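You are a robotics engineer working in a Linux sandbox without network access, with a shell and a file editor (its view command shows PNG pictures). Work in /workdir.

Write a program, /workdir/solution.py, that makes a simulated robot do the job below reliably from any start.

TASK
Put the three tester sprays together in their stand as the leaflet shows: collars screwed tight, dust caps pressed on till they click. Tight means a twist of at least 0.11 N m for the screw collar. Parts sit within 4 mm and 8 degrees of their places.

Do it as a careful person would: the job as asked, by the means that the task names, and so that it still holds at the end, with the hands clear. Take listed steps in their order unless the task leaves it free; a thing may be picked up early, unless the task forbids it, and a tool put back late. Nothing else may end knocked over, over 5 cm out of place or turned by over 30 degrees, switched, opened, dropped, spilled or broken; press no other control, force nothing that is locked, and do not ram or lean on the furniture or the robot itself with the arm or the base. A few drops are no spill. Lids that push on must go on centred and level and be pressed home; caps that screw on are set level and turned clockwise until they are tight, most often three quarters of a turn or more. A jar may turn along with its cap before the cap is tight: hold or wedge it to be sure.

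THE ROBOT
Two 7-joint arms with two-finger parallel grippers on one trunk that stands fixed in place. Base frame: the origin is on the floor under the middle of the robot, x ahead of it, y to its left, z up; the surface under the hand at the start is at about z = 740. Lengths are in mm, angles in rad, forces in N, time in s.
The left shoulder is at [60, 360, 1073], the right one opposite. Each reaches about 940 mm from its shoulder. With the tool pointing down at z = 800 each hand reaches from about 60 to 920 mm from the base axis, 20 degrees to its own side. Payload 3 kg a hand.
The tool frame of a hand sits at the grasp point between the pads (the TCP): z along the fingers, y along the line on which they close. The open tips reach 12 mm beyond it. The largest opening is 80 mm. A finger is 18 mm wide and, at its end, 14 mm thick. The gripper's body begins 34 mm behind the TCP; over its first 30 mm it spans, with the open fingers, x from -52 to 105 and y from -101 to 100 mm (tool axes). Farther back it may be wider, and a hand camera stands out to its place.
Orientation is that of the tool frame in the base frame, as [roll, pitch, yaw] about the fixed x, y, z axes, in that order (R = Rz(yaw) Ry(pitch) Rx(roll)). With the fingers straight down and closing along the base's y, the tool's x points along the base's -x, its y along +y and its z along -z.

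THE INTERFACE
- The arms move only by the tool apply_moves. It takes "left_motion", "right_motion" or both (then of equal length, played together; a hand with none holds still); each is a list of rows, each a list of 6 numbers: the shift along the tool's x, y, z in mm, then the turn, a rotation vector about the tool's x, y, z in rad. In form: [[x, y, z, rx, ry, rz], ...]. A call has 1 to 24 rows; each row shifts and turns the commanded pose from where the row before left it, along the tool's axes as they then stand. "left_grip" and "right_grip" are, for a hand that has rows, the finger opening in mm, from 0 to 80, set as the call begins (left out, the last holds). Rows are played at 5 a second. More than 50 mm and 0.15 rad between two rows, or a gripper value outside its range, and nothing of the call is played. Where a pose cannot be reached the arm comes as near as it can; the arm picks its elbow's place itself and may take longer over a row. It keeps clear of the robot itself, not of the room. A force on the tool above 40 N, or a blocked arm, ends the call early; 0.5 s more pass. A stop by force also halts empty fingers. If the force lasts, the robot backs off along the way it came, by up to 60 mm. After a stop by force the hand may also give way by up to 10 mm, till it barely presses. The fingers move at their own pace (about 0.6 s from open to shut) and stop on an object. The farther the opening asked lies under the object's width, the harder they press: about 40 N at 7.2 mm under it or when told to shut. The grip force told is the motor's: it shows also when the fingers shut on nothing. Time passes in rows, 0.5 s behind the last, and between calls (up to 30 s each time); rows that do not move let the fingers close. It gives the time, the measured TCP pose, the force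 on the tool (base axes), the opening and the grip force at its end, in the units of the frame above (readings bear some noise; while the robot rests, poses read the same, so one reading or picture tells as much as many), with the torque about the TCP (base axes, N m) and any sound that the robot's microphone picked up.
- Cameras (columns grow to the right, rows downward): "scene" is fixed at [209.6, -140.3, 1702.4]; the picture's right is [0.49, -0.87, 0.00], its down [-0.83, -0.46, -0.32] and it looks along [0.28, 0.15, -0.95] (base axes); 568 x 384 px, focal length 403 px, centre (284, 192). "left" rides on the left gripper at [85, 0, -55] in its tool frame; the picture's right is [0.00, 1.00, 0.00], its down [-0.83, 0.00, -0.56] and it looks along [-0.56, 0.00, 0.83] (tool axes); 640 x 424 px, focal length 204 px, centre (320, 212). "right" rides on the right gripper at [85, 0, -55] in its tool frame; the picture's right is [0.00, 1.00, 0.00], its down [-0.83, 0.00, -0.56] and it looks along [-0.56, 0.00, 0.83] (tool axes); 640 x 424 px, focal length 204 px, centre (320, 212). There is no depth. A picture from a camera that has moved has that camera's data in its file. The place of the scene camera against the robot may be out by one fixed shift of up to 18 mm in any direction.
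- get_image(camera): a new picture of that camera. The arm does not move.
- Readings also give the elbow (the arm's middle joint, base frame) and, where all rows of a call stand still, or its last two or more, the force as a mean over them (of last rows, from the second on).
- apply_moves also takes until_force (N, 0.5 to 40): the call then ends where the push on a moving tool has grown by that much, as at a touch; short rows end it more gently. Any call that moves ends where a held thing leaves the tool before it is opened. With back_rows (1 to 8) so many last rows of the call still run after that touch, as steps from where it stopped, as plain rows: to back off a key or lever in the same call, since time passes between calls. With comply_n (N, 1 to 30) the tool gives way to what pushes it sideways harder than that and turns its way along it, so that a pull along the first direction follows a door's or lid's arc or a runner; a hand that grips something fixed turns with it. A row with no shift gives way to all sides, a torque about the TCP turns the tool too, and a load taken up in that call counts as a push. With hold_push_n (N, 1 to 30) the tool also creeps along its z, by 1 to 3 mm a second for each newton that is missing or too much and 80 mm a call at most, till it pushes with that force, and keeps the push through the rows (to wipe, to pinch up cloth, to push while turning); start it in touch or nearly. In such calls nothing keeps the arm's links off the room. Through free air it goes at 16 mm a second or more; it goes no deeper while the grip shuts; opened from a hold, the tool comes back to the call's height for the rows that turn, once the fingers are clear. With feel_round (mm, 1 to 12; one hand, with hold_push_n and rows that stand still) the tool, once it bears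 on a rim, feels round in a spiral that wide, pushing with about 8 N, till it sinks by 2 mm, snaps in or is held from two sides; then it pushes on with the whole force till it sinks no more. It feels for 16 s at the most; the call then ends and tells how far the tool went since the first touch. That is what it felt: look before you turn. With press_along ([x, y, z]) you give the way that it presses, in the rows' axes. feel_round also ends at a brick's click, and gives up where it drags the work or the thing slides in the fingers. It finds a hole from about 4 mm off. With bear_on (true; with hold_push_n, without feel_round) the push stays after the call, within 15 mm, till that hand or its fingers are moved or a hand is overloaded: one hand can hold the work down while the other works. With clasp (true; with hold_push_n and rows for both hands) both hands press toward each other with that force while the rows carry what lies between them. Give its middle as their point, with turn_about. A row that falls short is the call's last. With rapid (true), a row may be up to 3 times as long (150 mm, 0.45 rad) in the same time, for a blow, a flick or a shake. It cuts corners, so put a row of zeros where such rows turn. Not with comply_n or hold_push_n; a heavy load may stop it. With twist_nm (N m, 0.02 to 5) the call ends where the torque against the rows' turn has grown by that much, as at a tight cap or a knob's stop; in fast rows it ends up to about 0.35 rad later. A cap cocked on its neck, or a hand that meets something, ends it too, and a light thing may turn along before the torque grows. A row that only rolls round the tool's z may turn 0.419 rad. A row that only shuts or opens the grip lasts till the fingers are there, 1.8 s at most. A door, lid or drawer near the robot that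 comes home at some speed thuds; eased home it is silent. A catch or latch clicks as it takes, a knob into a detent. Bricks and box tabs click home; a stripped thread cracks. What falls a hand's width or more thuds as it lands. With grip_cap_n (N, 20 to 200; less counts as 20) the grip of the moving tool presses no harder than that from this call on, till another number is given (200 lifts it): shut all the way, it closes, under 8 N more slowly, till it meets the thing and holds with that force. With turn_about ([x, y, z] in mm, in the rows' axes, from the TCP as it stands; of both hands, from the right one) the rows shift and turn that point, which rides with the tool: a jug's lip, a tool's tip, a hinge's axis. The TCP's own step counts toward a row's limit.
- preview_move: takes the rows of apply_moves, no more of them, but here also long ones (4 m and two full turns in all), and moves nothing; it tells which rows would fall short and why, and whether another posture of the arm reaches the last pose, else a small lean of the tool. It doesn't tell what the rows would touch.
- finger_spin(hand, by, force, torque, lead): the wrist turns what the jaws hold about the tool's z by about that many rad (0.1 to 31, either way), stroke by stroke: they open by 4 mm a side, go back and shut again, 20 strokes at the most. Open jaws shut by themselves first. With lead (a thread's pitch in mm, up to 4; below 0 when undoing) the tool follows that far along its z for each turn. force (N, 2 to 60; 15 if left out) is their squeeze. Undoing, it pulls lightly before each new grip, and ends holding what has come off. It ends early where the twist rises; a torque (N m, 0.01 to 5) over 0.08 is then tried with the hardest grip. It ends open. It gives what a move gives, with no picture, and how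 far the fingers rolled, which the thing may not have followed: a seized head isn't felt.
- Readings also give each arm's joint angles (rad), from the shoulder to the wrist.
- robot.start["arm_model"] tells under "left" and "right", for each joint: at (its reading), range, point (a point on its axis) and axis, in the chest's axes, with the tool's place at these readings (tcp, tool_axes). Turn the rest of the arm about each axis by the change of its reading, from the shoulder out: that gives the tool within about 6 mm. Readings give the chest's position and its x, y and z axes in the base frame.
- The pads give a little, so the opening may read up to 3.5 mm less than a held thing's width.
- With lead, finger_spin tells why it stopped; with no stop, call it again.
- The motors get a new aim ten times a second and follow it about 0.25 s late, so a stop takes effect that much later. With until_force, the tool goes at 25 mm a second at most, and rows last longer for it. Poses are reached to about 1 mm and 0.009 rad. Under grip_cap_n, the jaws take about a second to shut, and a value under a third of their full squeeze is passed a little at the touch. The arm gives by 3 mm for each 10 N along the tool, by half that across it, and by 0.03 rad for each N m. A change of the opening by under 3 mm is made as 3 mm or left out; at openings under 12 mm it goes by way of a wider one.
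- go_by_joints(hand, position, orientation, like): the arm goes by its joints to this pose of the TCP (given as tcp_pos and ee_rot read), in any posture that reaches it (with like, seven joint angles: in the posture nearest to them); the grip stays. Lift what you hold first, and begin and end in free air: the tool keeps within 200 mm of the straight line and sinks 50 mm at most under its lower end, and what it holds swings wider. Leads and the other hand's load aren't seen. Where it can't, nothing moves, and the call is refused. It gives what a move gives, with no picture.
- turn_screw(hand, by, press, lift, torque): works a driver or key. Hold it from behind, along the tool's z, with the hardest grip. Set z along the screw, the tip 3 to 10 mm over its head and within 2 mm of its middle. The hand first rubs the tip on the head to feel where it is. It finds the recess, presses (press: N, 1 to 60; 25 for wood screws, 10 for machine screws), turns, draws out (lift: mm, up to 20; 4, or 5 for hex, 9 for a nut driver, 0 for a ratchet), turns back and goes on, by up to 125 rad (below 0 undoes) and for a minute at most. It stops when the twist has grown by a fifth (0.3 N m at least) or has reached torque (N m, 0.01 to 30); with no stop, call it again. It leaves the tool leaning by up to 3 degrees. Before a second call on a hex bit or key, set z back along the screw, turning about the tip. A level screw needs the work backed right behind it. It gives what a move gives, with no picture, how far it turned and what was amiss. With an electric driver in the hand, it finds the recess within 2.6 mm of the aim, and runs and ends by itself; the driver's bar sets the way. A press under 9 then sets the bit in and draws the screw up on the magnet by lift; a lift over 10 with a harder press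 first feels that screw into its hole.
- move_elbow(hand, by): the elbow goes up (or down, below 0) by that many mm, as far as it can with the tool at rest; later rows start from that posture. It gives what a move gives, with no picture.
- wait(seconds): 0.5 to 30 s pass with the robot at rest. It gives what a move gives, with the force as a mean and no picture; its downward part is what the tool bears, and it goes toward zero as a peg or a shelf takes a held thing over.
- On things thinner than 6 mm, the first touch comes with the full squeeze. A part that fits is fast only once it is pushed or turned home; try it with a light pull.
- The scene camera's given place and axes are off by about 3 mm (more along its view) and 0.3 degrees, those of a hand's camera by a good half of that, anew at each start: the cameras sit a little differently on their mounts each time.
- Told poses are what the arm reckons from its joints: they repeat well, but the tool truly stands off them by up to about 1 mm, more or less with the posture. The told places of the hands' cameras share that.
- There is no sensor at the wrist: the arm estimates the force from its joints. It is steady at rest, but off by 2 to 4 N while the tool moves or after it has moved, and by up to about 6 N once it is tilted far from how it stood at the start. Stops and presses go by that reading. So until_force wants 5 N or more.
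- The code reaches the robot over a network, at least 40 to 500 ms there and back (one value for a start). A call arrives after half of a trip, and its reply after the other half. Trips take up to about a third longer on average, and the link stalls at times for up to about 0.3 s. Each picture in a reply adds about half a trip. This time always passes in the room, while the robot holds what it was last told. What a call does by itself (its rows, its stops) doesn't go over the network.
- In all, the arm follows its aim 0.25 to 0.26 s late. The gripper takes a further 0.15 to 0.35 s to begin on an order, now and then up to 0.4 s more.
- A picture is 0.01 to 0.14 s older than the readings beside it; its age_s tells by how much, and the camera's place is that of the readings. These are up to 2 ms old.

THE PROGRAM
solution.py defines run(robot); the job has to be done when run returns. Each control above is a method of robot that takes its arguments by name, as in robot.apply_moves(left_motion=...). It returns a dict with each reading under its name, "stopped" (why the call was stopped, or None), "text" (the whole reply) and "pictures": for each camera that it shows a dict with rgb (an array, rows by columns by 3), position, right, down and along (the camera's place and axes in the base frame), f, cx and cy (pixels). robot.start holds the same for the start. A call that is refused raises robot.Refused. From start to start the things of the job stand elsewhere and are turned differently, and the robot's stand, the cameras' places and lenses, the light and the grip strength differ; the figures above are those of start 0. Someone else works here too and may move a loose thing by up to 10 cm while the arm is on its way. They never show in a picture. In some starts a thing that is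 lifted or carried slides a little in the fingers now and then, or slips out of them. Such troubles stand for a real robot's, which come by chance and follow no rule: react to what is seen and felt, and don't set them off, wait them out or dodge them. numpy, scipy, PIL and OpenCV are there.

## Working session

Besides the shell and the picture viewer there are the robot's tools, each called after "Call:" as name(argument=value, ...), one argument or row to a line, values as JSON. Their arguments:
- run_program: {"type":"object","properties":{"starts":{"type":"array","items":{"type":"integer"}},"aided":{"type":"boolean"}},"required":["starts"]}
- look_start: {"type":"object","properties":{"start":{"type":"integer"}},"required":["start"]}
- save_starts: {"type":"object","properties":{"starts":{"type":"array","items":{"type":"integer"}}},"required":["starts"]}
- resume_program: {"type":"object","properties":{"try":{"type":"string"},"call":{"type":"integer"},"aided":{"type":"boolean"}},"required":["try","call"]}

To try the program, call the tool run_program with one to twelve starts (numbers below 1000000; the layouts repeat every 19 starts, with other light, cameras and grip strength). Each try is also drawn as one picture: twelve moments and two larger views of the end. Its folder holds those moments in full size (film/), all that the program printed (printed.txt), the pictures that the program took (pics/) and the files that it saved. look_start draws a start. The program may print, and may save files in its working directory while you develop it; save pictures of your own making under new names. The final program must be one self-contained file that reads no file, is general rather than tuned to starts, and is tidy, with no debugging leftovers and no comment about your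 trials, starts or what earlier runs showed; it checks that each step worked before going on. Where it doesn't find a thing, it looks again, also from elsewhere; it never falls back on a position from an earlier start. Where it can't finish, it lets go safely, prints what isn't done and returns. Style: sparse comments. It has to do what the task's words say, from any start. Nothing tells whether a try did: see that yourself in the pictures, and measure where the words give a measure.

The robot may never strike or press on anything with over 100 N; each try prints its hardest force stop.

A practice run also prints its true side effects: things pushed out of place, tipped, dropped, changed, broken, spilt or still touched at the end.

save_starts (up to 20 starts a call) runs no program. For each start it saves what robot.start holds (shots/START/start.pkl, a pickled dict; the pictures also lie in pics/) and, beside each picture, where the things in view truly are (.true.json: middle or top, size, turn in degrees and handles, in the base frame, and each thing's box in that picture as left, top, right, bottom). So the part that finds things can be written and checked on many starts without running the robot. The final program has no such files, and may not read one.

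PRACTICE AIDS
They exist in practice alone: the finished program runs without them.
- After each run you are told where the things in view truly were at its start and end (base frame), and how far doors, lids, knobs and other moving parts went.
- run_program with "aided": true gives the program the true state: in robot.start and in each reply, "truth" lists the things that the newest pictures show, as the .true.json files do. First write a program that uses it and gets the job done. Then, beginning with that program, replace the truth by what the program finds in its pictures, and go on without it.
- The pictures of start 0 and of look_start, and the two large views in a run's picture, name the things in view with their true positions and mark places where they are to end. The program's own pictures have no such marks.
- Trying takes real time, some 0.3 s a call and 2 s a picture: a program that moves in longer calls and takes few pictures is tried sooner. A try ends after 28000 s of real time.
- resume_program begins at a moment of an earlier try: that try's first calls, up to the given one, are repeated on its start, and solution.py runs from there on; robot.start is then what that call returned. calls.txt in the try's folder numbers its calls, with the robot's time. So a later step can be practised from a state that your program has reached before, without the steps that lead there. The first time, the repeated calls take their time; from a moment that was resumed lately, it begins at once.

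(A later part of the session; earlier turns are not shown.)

```bash
cd /workdir && sed -n 345,700p src/f_job.py
```

```text
        if snug and thing.kind == 'collar':
            pump = next(under for under in self.scene.stack(goal.pos) if under.kind == 'pump')
            head = self.locate(pump, views, SLIDE + shifts(2 * UP)) or goal
            stroke = self.sink(arm, pose([*(head.pos - goal.pos)[:2], 0]), stroke, until=12)
        if goal.seated:
            self.sink(arm, pose(0), stroke)
        elif not arm.lower(stroke + 12, 6, gentle=24):
            raise Trouble(f'the {thing.kind} did not reach the table')
        if thing.kind == 'sign':
            self.draw_back(arm)
        self.scene.relocate(thing, goal.copy())
        if snug and thing.kind == 'collar':
            self.screw(arm)
        else:
            self.let_go(arm)
            thing.fast = arm.clicks > clicks
        if not thing.fast:
            view = arm.look()
            if not self.locate(thing, [view], sideways(view)):
                self.astray[thing] = []
                raise Trouble(f'the {thing.kind} is not where it was set down')
        self.scene.settle(thing)

    def sink(self, arm, seated, rise, until=None):
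        """Lowers the load home, or until it is that far over it.

        Where it stops on a rim, lifts it and tries the likeliest other spot."""
        kind = arm.grasp.thing.kind
        foot, part = arm.grasp.foot, PARTS[kind]
        offsets = np.c_[spots(*[np.linspace(-5, 5, 41) * part.slack] * 2), np.zeros(41 ** 2)]
        spread = (np.linalg.norm(offsets, axis=1) / part.slack) ** 2
        fresh = np.exp(-spread / 2) + 0.04 * np.exp(-spread / 12)
        belief, rim, drift = fresh, None, np.zeros(3)
        for _ in range(4 if kind in COLOURS else 40):
            best = offsets[cv2.GaussianBlur(belief.reshape(41, 41), (0, 0), 2.5).argmax()]
            arm.trim(seated.shifted(best - drift + rise * UP), foot, within=max(0.35, part.slack / 3))
            touched = arm.lower(rise - until, 6, gentle=12) if until else arm.lower(rise + 10, 6, gentle=19)
            at = arm.pos + arm.axes @ foot - seated.pos - seated.axes @ foot
            if not touched if until else touched and at[2] < part.play:
                return at[2]
            if not touched:
                break
            if rim is None or abs(at[2] - rim) > 3:
                belief, rim = fresh, at[2]
            belief = belief * (1 - 0.9 * np.exp(-(np.linalg.norm((offsets - at)[:, :2], axis=1) / part.slack) ** 4))
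            drift = (drift + 0.5 * (at - best) * [1, 1, 0]).clip(-1.5, 1.5)
            rise = at[2] + 3 if at[2] < 60 else part.stroke
            arm.move(arm.aim.shifted((rise - at[2] + 0.5) * UP))
        if kind in COLOURS:
            # The rim has swung it in the fingers by now.
            self.set_down(arm, self.scene.bare_pose(arm))
        raise Trouble(f'the {kind} did not reach its place')

    def draw_back(self, arm):
        """Draws the sign against its slot's near end: the far end may lie on the lip without being felt."""
        arm.follow(arm.aim.steps_to(arm.aim.shifted(spin(arm.aim.yaw) @ [2.5, 0, 1]), 0.7, 1), until_force=5)
        arm.lower(8, 6, gentle=8)

    def set_down(self, arm, pose):
        """Lowers the load onto the table at about that pose, to be looked at afresh."""
        thing = arm.grasp.thing
        if norm((pose.pos - arm.aim.pos)[:2]) > 3:
            self.travel(arm, pose.shifted(30 * UP))
        arm.lower(arm.pos[2] - pose.pos[2] + 30, 6, gentle=45)
        self.scene.relocate(thing, arm.grasp.load_at(arm.pos, arm.axes))
        self.astray[thing] = []
        self.let_go(arm)

    def let_go(self, arm):
        grasp, thing = arm.grasp, arm.grasp.thing
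        part, load = PARTS[thing.kind], grasp.load_at(arm.pos, arm.axes)
        if not thing.fallen:
            self.scene.relocate(thing, thing.copy([*load.pos[:2], thing.pos[2]], load.yaw))
        arm.grasp = None
        arm.set_grip(free_width(thing, grasp.twist))
        arm.move(arm.aim.shifted((part.height - part.grasp + 34) * UP), stride=20, rest=2)

    def screw(self, arm):
        """Turns the held collar clockwise, stroke by stroke, until it is tight, and lets go."""
        grasp, collar, start = arm.grasp, arm.grasp.thing, arm.pose
        top = self.scene.seat('collar', 0).pos[2]
        turned = (top - collar.pos[2]) / PITCH
        axis = grasp.load_at(start.pos, start.axes).pos + (0.8 + PITCH * turned) * UP
        low, high = self.scene.free_turn(arm, start.shifted(-6 * UP), 44)

        def pose(angle, yaw):
            return grasp.pose_for(axis - PITCH * min(angle, 14) * UP, yaw)

        def stroke(angle):
            poses, done = [], 0
            while done < angle:
                done = min(angle, done + (0.14 if turned + done < 11.6 else 0.06))
                poses.append(pose(turned + done, arm.aim.yaw - done))
            return poses

        try:
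            for _ in range(12):
                before = arm.aim.yaw
                stopped = arm.follow(stroke(before - low - WIND), twist_nm=0.3)
                turned += before - arm.aim.yaw
                arm.follow(stroke(WIND * bool(stopped)), rest=3)
                turned += WIND * bool(stopped)
                wound = arm.torque
                arm.set_grip(44)
                # The torque reading strays, so it counts only once the thread can have run out.
                if wound - arm.torque > 0.17 and turned > THREAD + (not stopped):
                    collar.fast = True
                    # The bottle has wedged in its pocket: turn it straight again.
                    arm.set_grip(0)
                    return arm.move(Pose(arm.aim.pos + 0.5 * UP, arm.aim.yaw + 0.07), rest=1)
                if turned > 20:
                    break
                arm.roll(high)
                arm.trim(pose(turned, high), grasp.foot, within=0.8)
                arm.set_grip(0)
            raise Trouble('the collar does not get tight')
        finally:
            collar.pos[2] = top - min(PITCH * turned, 6)
            self.let_go(arm)

    def tighten(self, collar):
        plan = self.scene.plan(collar, collar)
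        if not plan:
            raise Trouble('no way to reach a loose collar')
        self.grip(plan)
        self.screw(plan.arm)

    def press(self, cap):
        """Presses the cap on with the shut fingertips until it clicks."""
        arm = min(self.arms, key=lambda arm: norm(arm.pos - cap.pos))
        if norm(arm.pos - cap.pos) > 90:
            plan = self.scene.plan(cap, cap)
            if not plan:
                raise Trouble('no way to reach a loose cap')
            arm = plan.arm
            self.sight(cap, [self.look_from(arm, plan.pick.shifted(44 * UP), 40)])
        above, clicks = Pose(cap.pos + 52 * UP, arm.aim.yaw), arm.clicks
        arm.set_grip(0)
        arm.move(above, stride=15, rest=1)
        for force in (18, 28):
            arm.lower(22, force, gentle=18)
            arm.move(above, stride=10)
            cap.fast = arm.clicks > clicks
            if cap.fast:
                return
        self.silent.add(cap)

    def carry(self, plan):
        self.pick(plan)
        self.place(plan)

    def drag(self, bottle):
        """Slides a fallen bottle out of a tight place; tells whether there was a way."""
        way = self.scene.plan_drag(bottle)
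        if not way:
            return False
        arm, poses, goal = way
        before = bottle.pos
        self.travel(arm, poses[0].shifted(25 * UP), 45)
        if arm.lower(35, 6, gentle=20):
            arm.follow([pose.at_height(arm.aim.pos[2]) for pose in trace(poses, 6, 0.08)], hold_push_n=8)
            arm.resync()
            self.scene.relocate(bottle, goal)
        arm.move(arm.aim.shifted(50 * UP), stride=20, rest=2)
        self.astray[bottle] = []
        self.examine(bottle)
        if norm(bottle.pos - before) < 10:
            raise Trouble(f'the {bottle.kind} does not slide')
        return True

    def push_sign(self):
        push = self.scene.plan_push()
        if not push:
            return False
        arm, start, end = push
        sign = self.scene.one('sign')
        views = [self.look_from(arm, start.shifted(70 * UP), 60)]
        self.sight(sign, views)
        if arm.lower(70, 8, gentle=20):
            raise Trouble('the hand touched something behind the sign')
        arm.follow(start.steps_to(end, 3, 0.04), until_force=10)
        arm.move(arm.aim.shifted(spin(end.yaw) @ [4, 0, 0]), rest=1)
        arm.move(arm.aim.shifted(70 * UP), stride=20, rest=2)
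        pushed = end.pos - start.pos + spin(start.yaw) @ [6, 0, 0]
        self.shift(sign, sign.copy(sign.pos + pushed, sign.yaw + end.yaw - start.yaw))
        self.sight(sign, [arm.look()])
        return True

    # -- what comes next

    def free(self, thing):
        """Moves the thing to an easy place, or first the pump holder out of its way; tells whether it could."""
        scene = self.scene
        plan = scene.plan_aside(thing)
        if cost_of(plan) > 1.5 * EASY and 'pump holder' not in scene.homes:
            room = scene.plan_room(thing)
            if room:
                scene.homes['pump holder'], self.blocked = room.thing.copy(), thing
                plan = room
        if plan:
            self.carry(plan)
        return bool(plan)

    def next_parts(self):
        """The parts that the leaflet calls for now, each with its seat."""
        scene = self.scene
        bottles = sorted(scene.loose(*COLOURS), key=lambda bottle: (bottle.fallen, -bottle.pos[0]))
        if bottles:
            return [(bottle, scene.seat(bottle.kind, COLOURS.index(bottle.kind))) for bottle in bottles[:1]]
        for kind in ('pump', 'collar', 'cap'):
            if scene.loose(kind):
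                return [(thing, scene.open_seats(kind)[0]) for thing in scene.loose(kind)]
        return [(sign, scene.seat('sign', 0)) for sign in scene.loose('sign')]

    def step(self):
        """Does the next thing; tells whether there was any left."""
        scene = self.scene
        if self.held():
            self.place(self.errand)
            return True
        for thing in scene.all('collar', 'cap'):
            if thing.seated and not thing.fast and thing not in self.silent:
                (self.tighten if thing.kind == 'collar' else self.press)(thing)
                return True
        for thing in scene.all(*BULKS):
            if thing in self.astray:
                self.examine(thing)
                return True
            if thing.fallen and (self.free(thing) or thing.kind in COLOURS and self.drag(thing)):
                return True
        if self.blocked:
            thing, self.blocked = self.blocked, None
            return self.free(thing) or True
        if 'pump holder' in scene.homes:
            plan = scene.plan(scene.one('pump holder'), scene.homes['pump holder'])
            if plan:
                self.carry(plan)
                del scene.homes['pump holder']
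                return True
        if scene.loose(*COLOURS):
            awkward = filter(scene.awkward, scene.loose('collar', 'cap'))
            if any(self.free(thing) for thing in sorted(awkward, key=lambda thing: cost_of(scene.plan_aside(thing)))):
                return True
        parts = self.next_parts()
        if not parts:
            self.check_stand()
            sign = scene.one('sign')
            plan = not sign.fast and self.reseats < 2 and scene.plan(sign, scene.seat('sign', 0))
            if plan:
                self.reseats += 1
                self.carry(plan)
            return bool(plan)
        plans = [scene.plan(thing, seat) for thing, seat in parts if PARTS[thing.kind].symmetry or not thing.fallen]
        plan = min(plans, key=cost_of, default=None)
        if cost_of(plan) > 1.5 * EASY:
            thing = plan.thing if plan else parts[0][0]
            if thing.kind == 'sign' and self.push_sign():
                return True
            if thing.kind not in ('sign', 'pump') and not thing.fallen and self.free(thing):
                return True
        if not plan:
            raise Trouble(f'no way to take the {parts[0][0].kind} to its place')
        self.carry(plan)
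        return True

    def withdraw(self, arm):
        """Takes the hand up and clear of whatever it was at."""
        if arm.parked:
            return
        arm.resync()
        grasp = arm.grasp
        # A stop by force halts fingers that have just lost their load, so that they seem to hold it still.
        arm.follow([], grip=0 if grasp and arm.opening > 12 else None)
        if grasp and not arm.holds():
            self.astray[grasp.thing] = []
            if arm.opening > 8:
                # The fingers have caught it by its neck.
                part, load = PARTS[grasp.thing.kind], grasp.load_at(arm.pos, arm.axes)
                grasp.foot -= (part.height - part.grasp) * load.axes[:, 2] @ arm.axes
                self.set_down(arm, self.scene.bare_pose(arm))
            arm.grasp = None
        if not arm.grasp:
            arm.set_grip(arm.opening + 12)
        rise = arm.aim.steps_to(arm.aim.shifted(np.clip(HIGH - arm.pos[2], 0, 170) * UP), 20, 1)
        arm.follow([arm.drawn_in(pose) for pose in rise], rest=2)
        arm.resync()

    def work(self):
        """Works through the steps, looking anew after each trouble, until the same one keeps coming."""
        steps, troubles = iter(range(90)), collections.Counter()
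        while max(troubles.values(), default=0) < REPEATS and sum(troubles.values()) < 5 * REPEATS:
            try:
                if troubles:
                    for arm in self.arms:
                        self.withdraw(arm)
                # A load held from the side would swing too wide on the way round the table.
                if not any(arm.grasp and abs(arm.grasp.pitch) > 0.3 for arm in self.arms):
                    self.survey()
                for _ in steps:
                    if not self.step():
                        break
                    self.retries = 0
                return
            except Trouble as trouble:
                print(f'Trouble: {trouble}.')
                troubles[str(trouble)] += 1
                self.retries += 1

    def undone(self):
        scene = self.scene
        counts = {kind: count - sum(t.seated and (t.fast or kind in (*COLOURS, 'pump')) for t in scene.all(kind))
                  for kind, count in WANTED.items() if kind in PARTS and kind != 'pump holder'}
        return [f'{count} x {kind}' for kind, count in counts.items() if count] + \
            ['the pump holder back in its place'] * ('pump holder' in scene.homes)

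    def retire(self, arm):
        if arm.grasp:
            self.set_down(arm, self.scene.bare_pose(arm))
        self.park(arm)

    def run(self):
        self.work()
        for arm in sorted(self.arms, key=lambda arm: arm.parked):
            for last_step in (self.withdraw, self.retire):
                try:
                    last_step(arm)
                except Trouble as trouble:
                    print(f'Trouble: {trouble}.')
        print('Not done: ' + ', '.join(self.undone()) if self.undone() else 'All parts are in place.')


def run(robot):
    Job(robot).run()
```

```bash
cd /workdir && cat tr.py; cat sim3.py; ls runs/047_start98/pics/*.png | tr '\n' ' ' | sed 's#runs/047_start98/pics/##g'; grep -n "left the tool" runs/047_start98/calls.txt; head -c 600 runs/047_start98/calls.txt
```

```text
import json,glob,cv2,numpy as np,sys,os
def around(run,back):
    fs=sorted([f for f in glob.glob(f'runs/{run}/pics/*.json') if not os.path.basename(f).startswith('000')],key=lambda f:int(os.path.basename(f).split('_')[0]))
    P=[json.load(open(f))['position'] for f in fs]
    out=[]
    for i,p in enumerate(P):
        if i>6 and abs(p[2]-1100)<4 and abs(p[0]-316)<6 and not (abs(P[i-1][2]-1100)<4 and abs(P[i-3][0]-316)<6):
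            out.append([fs[j] for j in [i-k for k in back]])
    return out
rows=[]
for run in sys.argv[2:]:
    for fs in around(run,eval(sys.argv[1])):
        ims=[]
        for f in fs:
            im=cv2.resize(cv2.imread(f[:-5]+'.png'),(400,265),interpolation=cv2.INTER_AREA); cv2.putText(im,run[-2:]+' '+os.path.basename(f)[:5],(5,20),0,0.7,(0,0,255),2); ims.append(im)
        rows.append(np.hstack(ims))
cv2.imwrite('v/a.png',np.vstack(rows)); print(len(rows))
from sim import *
def nominal(run):
    j=first(run); j.snaps=None; j.retries=0; t0=time.time(); ok=j.go(lambda:not j.scene.loose('cap'))
    return run[-2:],ok,round(time.time()-t0),' '.join(x for x in j.trace if 'spot' in x or float(x.split(':')[-1])>14)
if __name__=='__main__':
    for r in mp.Pool(2).map(nominal,sorted(glob.glob('runs/023_start*'))[1:]+sorted(glob.glob('runs/034_start*')),1): print(*r)
000_left.png 000_right.png 000_scene.png 004_right.png 006_right.png 009_right.png 013_left.png 015_left.png 018_left.png 021_left.png 023_left.png 030_left.png 032_left.png 058_left.png 061_left.png 063_left.png 067_right.png 070_right.png 072_right.png 076_left.png 079_left.png 083_right.png 085_right.png 091_right.png 094_right.png 101_right.png 103_right.png 105_right.png 112_right.png 114_right.png 121_right.png 124_right.png 126_right.png 132_right.png 134_right.png 140_right.png 144_left.png 146_left.png 152_left.png 154_left.png 160_left.png 162_left.png 164_left.png 174_left.png 176_left.png 178_left.png 182_right.png 184_right.png 186_right.png 190_left.png 192_left.png 195_left.png 197_left.png 202_left.png 204_left.png 209_left.png 214_left.png 216_left.png 218_left.png 222_right.png 224_right.png 226_right.png 231_right.png 234_right.png 236_right.png 239_left.png 241_left.png 243_left.png 249_left.png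 251_left.png 253_left.png 256_right.png 258_right.png 260_right.png 266_right.png 268_right.png 270_right.png 273_left.png 275_left.png 277_left.png 1 3.3 s apply_moves
2 5.4 s apply_moves
3 5.6 s get_image
4 8.1 s apply_moves
5 8.3 s get_image
6 11.2 s apply_moves
7 11.4 s get_image
8 15.5 s apply_moves
9 18.6 s apply_moves
10 18.9 s get_image
11 21.3 s apply_moves
12 21.5 s get_image
13 24.4 s apply_moves
14 24.6 s get_image
15 40.7 s apply_moves
16 40.9 s get_image
17 42.6 s apply_moves
18 42.9 s get_image
19 45.8 s apply_moves
20 47.6 s apply_moves
21 48.7 s apply_moves
22 51.1 s apply_moves
23 51.3 s get_image
24 53.4 s apply_moves
25 53.6 s get_image
26 56.6 s apply_moves
27 57.6 s apply_moves
28 58.7 s apply_moves
29 60.0 s apply_mo
```

```bash
cd /workdir && cat src/d_arm.py
```

```text
# ---------------------------------------------------------------- arms

class Trouble(Exception):
    """Something went wrong that a new look and another try may mend."""


class Pose:
    """The tool pointing down, headed along yaw (not wrapped) and pitched about the line on which it closes."""

    def __init__(self, pos, yaw=0.0, pitch=0.0):
        self.pos, self.yaw, self.pitch = np.array(pos, float), yaw, pitch
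        c, s = math.cos(pitch), math.sin(pitch)
        self.axes = spin(yaw) @ np.array([[-c, 0, s], [0, 1, 0], [-s, 0, -c]])

    def shifted(self, by):
        return Pose(self.pos + by, self.yaw, self.pitch)

    def at_height(self, z):
        return self.shifted((z - self.pos[2]) * UP)

    def steps_to(self, other, length, angle):
        swing = math.hypot(other.yaw - self.yaw, other.pitch - self.pitch)
        n = math.ceil(max(norm(other.pos - self.pos) / length, swing / angle) - 1e-6)
        return [Pose(self.pos + k * (other.pos - self.pos), self.yaw + k * (other.yaw - self.yaw),
                     self.pitch + k * (other.pitch - self.pitch)) for k in np.arange(1, n + 1) / max(n, 1)]


def trace(corners, length, angle):
    return [pose for a, b in zip(corners, corners[1:]) for pose in a.steps_to(b, length, angle)]


class Grasp:
    """How a thing sits in the hand: its foot in tool axes, the pitch that sets it upright, its yaw less the hand's."""

    def __init__(self, thing, pos, axes, seen=None):
        seen = seen or thing
        self.thing, self.foot = thing, (seen.pos - pos) @ axes
        inside = axes.T @ seen.axes
        self.pitch = math.atan2(-inside[0, 2], -inside[2, 2])
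        level = Pose(pos, 0, self.pitch).axes @ inside
        self.twist = math.atan2(level[1, 0], level[0, 0])

    def pose_for(self, foot, yaw):
        pose = Pose(foot, yaw, self.pitch)
        return pose.shifted(-pose.axes @ self.foot)

    def load_at(self, pos, axes):
        inside = Pose(pos, 0, self.pitch).axes.T @ spin(self.twist)
        return Thing(self.thing.kind, pos + axes @ self.foot, axes=axes @ inside)


UPPER_ARM, FOREARM, WRIST_BACK, WRIST_SIDE, FOREARM_KINK = 326.6, 392.8, 207.0, 88.0, 0.212


def rows_between(pos, axes, poses):
    rows = []
    for pose in poses:
        rows.append([*((pose.pos - pos) @ axes), *Rotation.from_matrix(axes.T @ pose.axes).as_rotvec()])
        pos, axes = pose.pos, pose.axes
    return [[float(value) for value in row] for row in rows]


class Arm:
    def __init__(self, robot, side):
        self.robot, self.side, self.sign = robot, side, 1 if side == 'left' else -1
        model = robot.start['arm_model'][side]
        self.shoulder = np.array(robot.start['chest position']) + model['point'][1]
        roll_sign = np.sign(model['axis'][6][2])
        self.roll_range = sorted(roll_sign * np.array(model['range'][6]))
        self.mount, self.grasp, self.parked, self.clicks = np.zeros(6), None, False, 0
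        self.read(robot.start)
        eye, axes = camera_frame(robot.start['pictures'][side])
        self.tool_from_camera = (self.pos - eye) @ axes, axes.T @ self.axes
        self.aim = Pose(self.pos, self.bearing(self.pos) + roll_sign * model['at'][6])
        self.resync()

    def read(self, reply):
        self.pos = np.array(reply[self.side + '_tcp_pos'], float)
        self.axes = Rotation.from_euler('xyz', reply[self.side + '_ee_rot']).as_matrix()
        self.opening = reply[self.side + '_opening']
        self.torque = reply[self.side + '_moment'][2]

    def listen(self, reply):
        self.clicks += bool(re.search('heard.*(snap|click)', reply.get('text', '')))

    @property
    def pose(self):
        yaw = self.aim.yaw + wrap(heading(self.axes[:, 1]) - self.aim.yaw)
        return Pose(self.pos, yaw, math.atan2(self.axes[:, 2] @ spin(yaw)[:, 0], -self.axes[2, 2]))

    def resync(self):
        self.aim, self.aim_axes = self.pose, self.axes

    def bearing(self, pos):
        return math.atan2(*(pos - self.shoulder)[1::-1])

    def posture(self, pose):
        """With the elbow up: wrist, forearm's direction, room to full stretch (mm) and to the roll's ends (rad)."""
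        z = pose.axes[:, 2]
        wrist = back = pose.pos - WRIST_BACK * z
        for _ in range(4):
            way = wrist - self.shoulder
            span = norm(way)
            bend = math.acos(np.clip((span ** 2 + FOREARM ** 2 - UPPER_ARM ** 2) / (2 * span * FOREARM), -1, 1))
            slope = math.asin(way[2] / span) - bend - FOREARM_KINK
            forearm = spin(self.bearing(wrist)) @ [math.cos(slope), 0, math.sin(slope)]
            outward = forearm - (forearm @ z) * z
            outward /= norm(outward)
            wrist = back - WRIST_SIDE * outward
        plain = pose.yaw - self.bearing(pose.pos)
        roll = plain + wrap(math.atan2(-outward @ pose.axes[:, 1], -outward @ pose.axes[:, 0]) - plain)
        slack = UPPER_ARM + FOREARM - norm(wrist - self.shoulder)
        return wrist, forearm, slack, min(roll - self.roll_range[0], self.roll_range[1] - roll)

    def reaches(self, pose, spare=6.0):
        _, _, slack, roll_room = self.posture(pose)
        return slack > spare and roll_room > 0.12

    def drawn_in(self, pose):
        """The pose, moved toward the shoulder if it lies at the very end of the arm's reach or beyond."""
        lack = max(3 - self.posture(pose)[2], 0)
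        return pose.shifted(-1.25 * lack * spin(self.bearing(pose.pos))[:, 0])

    def swings(self, start, end):
        """Whether the arm reaches all poses on the way between two, a little higher up."""
        return all(self.reaches(pose.shifted(50 * UP), 0) for pose in start.steps_to(end, 80, 0.3))

    def crossing(self, start, end):
        """The corners of a way between two poses, bent toward the shoulder if the straight one is out of reach."""
        middle = Pose((start.pos + end.pos) / 2, (start.yaw + end.yaw) / 2, (start.pitch + end.pitch) / 2)
        inward = -spin(self.bearing(middle.pos))[:, 0]
        ways = [[start, end]] + [[start, middle.shifted(by * inward), end] for by in (40, 80, 120)]
        return next((way for way in ways if all(self.posture(pose)[2] > 0 for pose in trace(way, 40, 0.2))), ways[0])

    def follow(self, poses, rest=0, grip=None, **options):
        """Plays the poses as rows; returns why they were stopped, if they were."""
        if grip is not None:
            options[self.side + '_grip'] = float(np.clip(grip, 0, 80))
        poses = poses + [(poses or [self.aim])[-1]] * rest or [self.aim]
        for first in range(0, len(poses), 24):
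            path = [self.aim, *poses[first:first + 24]]
            rows = rows_between(self.aim.pos, self.aim_axes, path[1:])
            try:
                reply = self.robot.apply_moves(**{self.side + '_motion': rows}, **options)
            except self.robot.Refused as refusal:
                raise Trouble(f'a move of the {self.side} arm was refused: {refusal}')
            self.read(reply)
            self.listen(reply)
            stopped = reply['stopped']
            self.aim = self.nearest_on(path) if stopped else path[-1]
            self.aim_axes = self.aim.axes
            if stopped:
                if 'measured one' in stopped:
                    self.resync()
                return stopped
        return None

    def nearest_on(self, path):
        fine = [path[0], *trace(path, 0.2, 0.004)]
        return min(fine, key=lambda pose: norm(pose.pos - self.pos) + 100 * norm(pose.axes - self.axes))

    def move(self, *corners, stride=45.0, rest=0, grip=None):
        """Goes through free air, from corner to corner."""
        poses, last = [], self.aim
        for corner in corners:
            steps = last.steps_to(corner, stride, 0.14)
            poses += [last] * bool(poses and steps) + steps
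            last = corner
        stopped = self.follow(poses, rest, grip)
        if stopped:
            raise Trouble(f'the {self.side} arm was stopped: {stopped}')
        missed = norm(self.pos - self.aim.pos)
        if rest and missed > 2:
            self.resync()
            if missed > 15:
                raise Trouble(f'the {self.side} arm fell short')

    def roll(self, yaw):
        """Turns the upright tool about itself."""
        if self.follow(self.aim.steps_to(Pose(self.aim.pos, yaw), 1, 0.4), rest=1):
            raise Trouble(f'the {self.side} hand was stopped while turning')

    def trim(self, goal, foot=(0, 0, 0), within=0.5):
        """Nudges the hand until the point foot (tool axes) stands as it would in the goal pose."""
        for share in (1, 0.6):
            off = goal.pos + goal.axes @ foot - self.pos - self.axes @ foot
            swing = goal.yaw - self.pose.yaw
            if norm(off * [1, 1, 0.3]) < within and abs(swing) + abs(goal.pitch - self.aim.pitch) < within / 80:
                return
            self.move(Pose(self.aim.pos + share * off, self.aim.yaw + share * swing, goal.pitch), stride=15, rest=1)

    def lower(self, by, force, gentle=0.0):
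        """Goes straight down, the last part slowly, until the push has grown by force; tells whether it has."""
        slow = self.aim.shifted(-max(by - gentle, 0) * UP)
        poses = self.aim.steps_to(slow, max(5.0, by / 10), 1) + slow.steps_to(self.aim.shifted(-by * UP), 2.5, 1)
        stopped = self.follow(poses, until_force=force)
        if stopped and 'as much as was asked' not in stopped:
            raise Trouble(f'the {self.side} arm was stopped: {stopped}')
        return bool(stopped)

    def holds(self):
        return PARTS[self.grasp.thing.kind].fills(self.opening, self.grasp.twist)

        self.follow([], grip=opening)

    def look(self):
        reply = self.robot.get_image(camera=self.side)
        self.listen(reply)
        picture = reply['pictures'][self.side]
        (eye, axes), (shift, swing) = camera_frame(picture), self.tool_from_camera
        self.pos, self.axes = eye + axes @ shift, axes @ swing
        load = self.grasp and self.grasp.load_at(self.pos, self.axes)
        return View(picture, self.pos, self.axes, self.opening, self.mount, load)
```

```bash
cd /workdir && python3 - <<'E'
import cv2,numpy as np
fs=['209_left','216_left','218_left','231_right','234_right','236_right']
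ims=[cv2.imread(f'runs/047_start98/pics/{f}.png') for f in fs]
for im,f in zip(ims,fs): cv2.putText(im,f,(5,20),0,0.7,(0,0,255),2)
cv2.imwrite('v/a.png',np.vstack([np.hstack(ims[:2]),np.hstack(ims[2:4]),np.hstack(ims[4:])]))
E
cat sim.py; cat src/z_dev.py | head -130
```

```text
# plan-level simulation: a part is moved by 50-100 mm as the arm sets out for it
from st import *
import glob,copy,pickle,multiprocessing as mp,os
class Sim(Job):
    def carry(self,plan):
        sc=self.scene; t,g=plan.thing,plan.goal
        if self.snaps is not None and t.kind in ('collar','cap',*COLOURS) and t not in self.seen:
            self.seen.add(t); s,self.snaps=self.snaps,None; s.append((copy.deepcopy(self),sc.things.index(t))); self.snaps=s
        self.trace.append(f'{t.kind}>{"seat" if g.seated else "spot"}:{plan.cost:.0f}')
        for a in self.arms: a.parked=a is not plan.arm
        t.base=None; sc.relocate(t,g.copy()); sc.settle(t); t.fast=True
    def push_sign(self): raise StopIteration
    def drag(self,t):
        way=self.scene.plan_drag(t)
        if way: self.trace.append('drag'); self.scene.relocate(t,way[2])
        return bool(way)
    def go(self,until):
        try:
            for _ in range(40):
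                if until(): return True
                if not self.step(): return True
        except Trouble as t: self.trace.append(str(t))
        return False
def first(run):
    j=state(sorted(glob.glob(run+'/state*s.json'))[0]); j.__class__=Sim
    j.errand=j.blocked=None; j.doubted,j.silent,j.astray=set(),set(),{}; j.trace,j.snaps,j.seen=[],[],set(); j.troubles=collections.Counter(); return j
def cases(run):
    rng=np.random.default_rng(int(run.split('start')[1])); j=first(run); ok=j.go(lambda:not j.scene.loose('cap')); out=[]
    for s,i in j.snaps:
        for _ in range(10):
            k=copy.deepcopy(s); sc=k.scene; t=sc.things[i]; cloud=sc.cloud([t])
            for _ in range(50):
                a=rng.random()*6.28; p=t.copy(t.pos+(50+50*rng.random())*np.array([np.cos(a),np.sin(a),0]))
                if load_gap(p,cloud)>8 and p.pos[0]>320: break
            else: continue
            sc.relocate(t,p); k.trace=[]; k.blocked=None
            seat=sc.seat(t.kind,COLOURS.index(t.kind) if t.kind in COLOURS else 1)
            pl=(sc.plan(t,seat) if t.kind in COLOURS else not sc.awkward(t) and True)
            out.append((run,k,i,pl is True or bool(pl) and pl.cost<EASY))
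    return ok,j.trace,out
def solve(c):
    run,k,i,_=c; k=copy.deepcopy(k); k.__class__=Sim; t=k.scene.things[i]; p=t.pos.copy(); n=sum(x.seated for x in k.scene.things); t0=time.time()
    ok=k.go(lambda:t.seated and 'pump holder' not in k.scene.homes or t.kind not in COLOURS and norm(t.pos-p)>1 and not k.scene.awkward(t))
    return ok,run[5:],t.kind,p[:2].round().astype(int).tolist(),n,round(time.time()-t0),k.trace
if __name__=='__main__':
    pool=mp.Pool(2)
    if not os.path.exists('cases.pkl'):
        R=pool.map(cases,sorted(glob.glob('runs/023_start*'))[1:]+sorted(glob.glob('runs/034_start*')),1)
        print([r[0] for r in R]); C=[c for r in R for c in r[2]]; pickle.dump((len(C),[c for c in C if not c[3]]),open('cases.pkl','wb'))
    n,C=pickle.load(open('cases.pkl','rb')); ix=list(range(len(C)))
    if len(sys.argv)>1: ix=pickle.load(open('bad.pkl','rb'))
    R=pool.map(solve,[C[i] for i in ix],1); bad=[i for i,r in zip(ix,R) if not r[0]]
    if len(sys.argv)==1: pickle.dump(bad,open('bad.pkl','wb'))
    print(n,'cases',len(C),'hard',len(bad),'failed',collections.Counter((r[2] if r[2] not in COLOURS else 'bottle',r[4]>2) for r in R if not r[0]),'max t',max(r[5] for r in R))
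    print(' '.join(f'{i}:{r[1][-2:]}{r[2][:3]}{r[3]}'.replace(', ',',') for i,r in zip(ix,R) if not r[0]))


# ======== DEV ========
import time as _time, pickle as _pickle, traceback as _tb
_LOG=open('log.txt','w'); _S={'n':0,'t':0.0,'truth':None,'job':None,'t0':_time.time()}
def log(*a):
    f=lambda x: str(np.round(x,1).tolist()).replace(',','') if isinstance(x,np.ndarray) else f'{x:.2f}' if isinstance(x,float) else str(x)
    _LOG.write(f"#{_S['n']} {_S['t']:.0f}s "+' '.join(map(f,a))+'\n'); _LOG.flush()
_KIND={'tester stand':'stand','mist pump':'pump','tester sign':'sign','screw collar':'collar','dust cap':'cap','pump holder':'pump holder'}
def _true(thing):
    best=None
    for t in _S['truth'] or []:
        k=_KIND.get(t['name']) or ('spray bottle' in t['name'] and t['name'].split()[0])
        if k==thing.kind:
            mid=thing.world([0,0,(BULKS[k][1] if k in BULKS else t['size'][2])/2]); d=np.array(t['centre'])-mid
            if best is None or norm(d)<norm(best[0]): best=(d,t)
    if not best: return ''
    return f"TRUE{np.round(best[0],1).tolist()} dyaw {math.degrees(wrap(math.radians(best[1]['yaw'])-thing.yaw,math.pi)):.1f} tilt {best[1].get('tilt')}".replace(',','')
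class _Robot:
    def __init__(s,r): s.r=r; s.start=r.start; s.Refused=r.Refused
    def __getattr__(s,name):
        def call(**k):
            r=getattr(s.r,name)(**k); _S['n']+=1; _S['t']=r.get('time',_S['t'])
            if name=='get_image': _S['truth']=r.get('truth')
            else:
                h='left' if 'left_motion' in k or k.get('hand')=='left' else 'right'
                o={a:b for a,b in k.items() if 'motion' not in a}
                ex=[l for l in r['text'].split('\n') if not l.startswith(('time','left','chest','right','truth','stops so'))]
                o={a.replace(h+'_',''):b for a,b in o.items()}; ex=[l.replace('the force on the tool changed by as much as was asked','TOUCH').split('; the commanded pose now lies')[0] for l in ex]
                if o or ex: log('   ',h[0],len(k.get(h+'_motion',[])),o,np.array(r[h+'_tcp_pos']),'yaw %.3f'%r[h+'_ee_rot'][2],'F',np.array(r[h+'_contact_force']),'Mz',r[h+'_moment'][2],'op',r[h+'_opening'],' | '.join(ex)[:230])
            return r
        return call
_look=Arm.look
def look(self):
    v=_look(self); v.n=_S['n']; j=_S['job']
    _pickle.dump(dict(pic=dict(position=v.told_eye,right=v.told_axes[:,0],down=v.told_axes[:,1],along=v.told_axes[:,2],f=v.focal,cx=v.centre[0],cy=v.centre[1]),side=self.side,pos=self.pos,axes=self.axes,opening=self.opening,mount=self.mount,load=v.load and (v.load.kind,v.load.pos,v.load.axes),things=[(t.kind,t.pos,t.axes) for t in j.standing()],truth=_S['truth']),open(f'look{v.n:03d}.pkl','wb'))
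    return v
Arm.look=look
_fit=fit
def fit(*a,**k):
    r=_fit(*a,**k); _S['fit']=r; return r
_locate=Job.locate
def locate(self,thing,views,*a,**k):
    r=_locate(self,thing,views,*a,**k); t=r or thing
    log('  locate',thing.kind,len(views),bool(r),'n',_S['fit'][0],'sh',_S['fit'][1],_S['fit'][2],'d',(t.pos-thing.pos)[:2],'%.1f'%math.degrees(wrap(t.yaw-thing.yaw)),'at',t.pos,_true(t)); return r
Job.locate=locate
_pres=View.presence
def presence(self,thing,others):
    r=_pres(self,thing,others)
    if r[0]>30 and r[1]<0.55: log('  presence',thing.kind,thing.pos,r[0],float(r[1]))
    return r
View.presence=presence
_cg=Job.check_grasp
def check_grasp(self,arm,view):
    g=arm.grasp; before=_true(view.load); ld=view.load; _cg(self,arm,view); s=arm.grasp
    log('  inhand',g.thing.kind,'n','dfoot',s.foot-g.foot,'dpitch %.1f'%math.degrees(s.pitch-g.pitch),'before',before[:22],'after',_true(view.load))
Job.check_grasp=check_grasp
def _trace(name,desc=lambda *a:''):
    f=getattr(Job,name)
    def g(self,*a,**k):
        log(name.upper(),desc(*a),'real %.0f'%(_time.time()-_S['t0']))
        try: return f(self,*a,**k)
        except Trouble as t: log('TROUBLE in',name,t); raise
    setattr(Job,name,g)
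_trim=Arm.trim
def trim(self,goal,foot=(0,0,0),within=0.5):
    _trim(self,goal,foot,within)
    if within<0.5: log('  trim',goal.pos[:2],'off',(self.pos+self.axes@foot-goal.pos-goal.axes@foot)[:2])
Arm.trim=trim
_sf=search_fallen
def search_fallen(kind,views,known,guess=None):
    t=_sf(kind,views,known,guess); log('  FALLEN',kind,len(views),*([t.pos,'tilt %.0f'%math.degrees(math.acos(np.clip(t.axes[2,2],-1,1))),_true(t)] if t else ['NONE'])); return t
_trace('examine',lambda t:t.kind); _trace('drag',lambda t:t.kind); _trace('set_down'); _trace('survey'); _trace('tighten'); _trace('withdraw'); _trace('place',lambda p:p.thing.kind); _trace('screw'); _trace('sink'); _trace('press'); _trace('push_sign')
_trace('pick',lambda p:f"{p.thing.kind} {p.arm.side} cost {p.cost:.0f} at {p.thing.pos.round()} yaw {math.degrees(p.pick.yaw):.0f} pitch {math.degrees(p.pick.pitch):.0f} to {p.goal.pos.round()} {'seat' if p.goal.seated else 'spot'}")
REPEATS=3
def _dump(j):
    T=j.scene.things; ix=lambda t: None if t is None else T.index(t)
    th=lambda t: None if t is None else (t.kind,t.pos.tolist(),t.axes.tolist(),ix(t.base),t.index,bool(t.fast),len(t.solids))
    return dict(things=[th(t) for t in T],clutter=j.scene.clutter.astype(np.int16).tolist(),homes={k:th(t) for k,t in j.scene.homes.items()},goal=th(j.errand and j.errand.goal),blocked=ix(j.blocked),
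        arms=[dict(mount=a.mount.tolist(),parked=a.parked,tfc=[x.tolist() for x in a.tool_from_camera],aim=(a.aim.pos.tolist(),a.aim.yaw,a.aim.pitch),shoulder=a.shoulder.tolist(),rr=[float(x) for x in a.roll_range],
        grasp=a.grasp and (ix(a.grasp.thing),a.grasp.foot.tolist(),a.grasp.pitch,a.grasp.twist)) for a in j.arms],n=_S['n'])
def _restore(robot,d):
    def init(a,robot,side):
        e=d['arms'][side=='left']; a.robot,a.side,a.sign=robot,side,1 if side=='left' else -1
        a.shoulder,a.roll_range,a.mount,a.parked,a.clicks,a.grasp=np.array(e['shoulder']),e['rr'],np.array(e['mount']),e['parked'],0,None
        a.tool_from_camera=[np.array(x) for x in e['tfc']]; a.read(robot.start if side+'_tcp_pos' in robot.start else robot.wait(seconds=0.5)); a.aim=Pose(*e['aim']); a.aim_axes=a.aim.axes
    Arm.__init__=init; j=Job(robot); T=j.scene.things
    def mk(e):
        t=Thing(e[0],e[1],axes=np.array(e[2])); t.index,t.fast=e[4],e[5]; t.solids=t.solids[:e[6]]; return t
    T+=[mk(e) for e in d['things']]
    for t,e in zip(T,d['things']): t.base=None if e[3] is None else T[e[3]]
    j.scene.clutter=np.array(d['clutter'],float).reshape(-1,3); j.scene.homes={k:mk(e) for k,e in d['homes'].items()}; j.blocked=None if d['blocked'] is None else T[d['blocked']]
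    if d['goal']: goal=mk(d['goal']); goal.base=None if d['goal'][3] is None else T[d['goal'][3]]
    for a,e in zip(j.arms,d['arms']):
        if e['grasp']: g=a.grasp=Grasp(T[e['grasp'][0]],a.pos,a.axes); g.foot,g.pitch,g.twist=np.array(e['grasp'][1]),*e['grasp'][2:]; j.errand=Plan(0,a,g.thing,goal,None,None)
    _S['n']=d['n']; return j
def _saving(name):
    f=getattr(Job,name)
    def g(self,*a,**k):
        open(f"state{_S['n']:03d}{name[0]}.json",'w').write(__import__('json').dumps(_dump(self),default=float)); return f(self,*a,**k)
    setattr(Job,name,g)
_saving('step'); _saving('withdraw')
RESUME=None
def run(robot):
    robot=_Robot(robot)
    job=_S['job']=_restore(robot,RESUME) if RESUME else Job(robot)
    if RESUME:
        survey=job.survey
        def first():
            job.survey=survey
            if RESUME.get('trouble'): raise Trouble('resumed')
        job.survey=first
    try: job.run()
    except Exception: log(_tb.format_exc()); print(_tb.format_exc().splitlines()[-1][:200])
    log('END real %.0f'%(_time.time()-_S['t0']))
_RNG=np.random.default_rng(0)
def _arm_drop(arm,row):
    """the next moves open the hand at that row"""
    follow=arm.follow; left=[row]
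    def f(poses,rest=0,grip=None,**o):
        if not arm.grasp: del arm.follow; return follow(poses,rest,grip,**o)
        if len(poses)+rest<=left[0]: left[0]-=len(poses)+rest+3; return follow(poses,rest,grip,**o)
        del arm.follow; k=max(left[0],0); poses=poses+poses[-1:]*rest
        if k>1: follow(poses[:k-1])
        log('DROP',arm.grasp.thing.kind,arm.pos)
        follow(poses[max(k-1,0):k+3],grip=arm.opening+10); arm.set_grip(0)
        return 'the held thing left the tool'
    arm.follow=f
```

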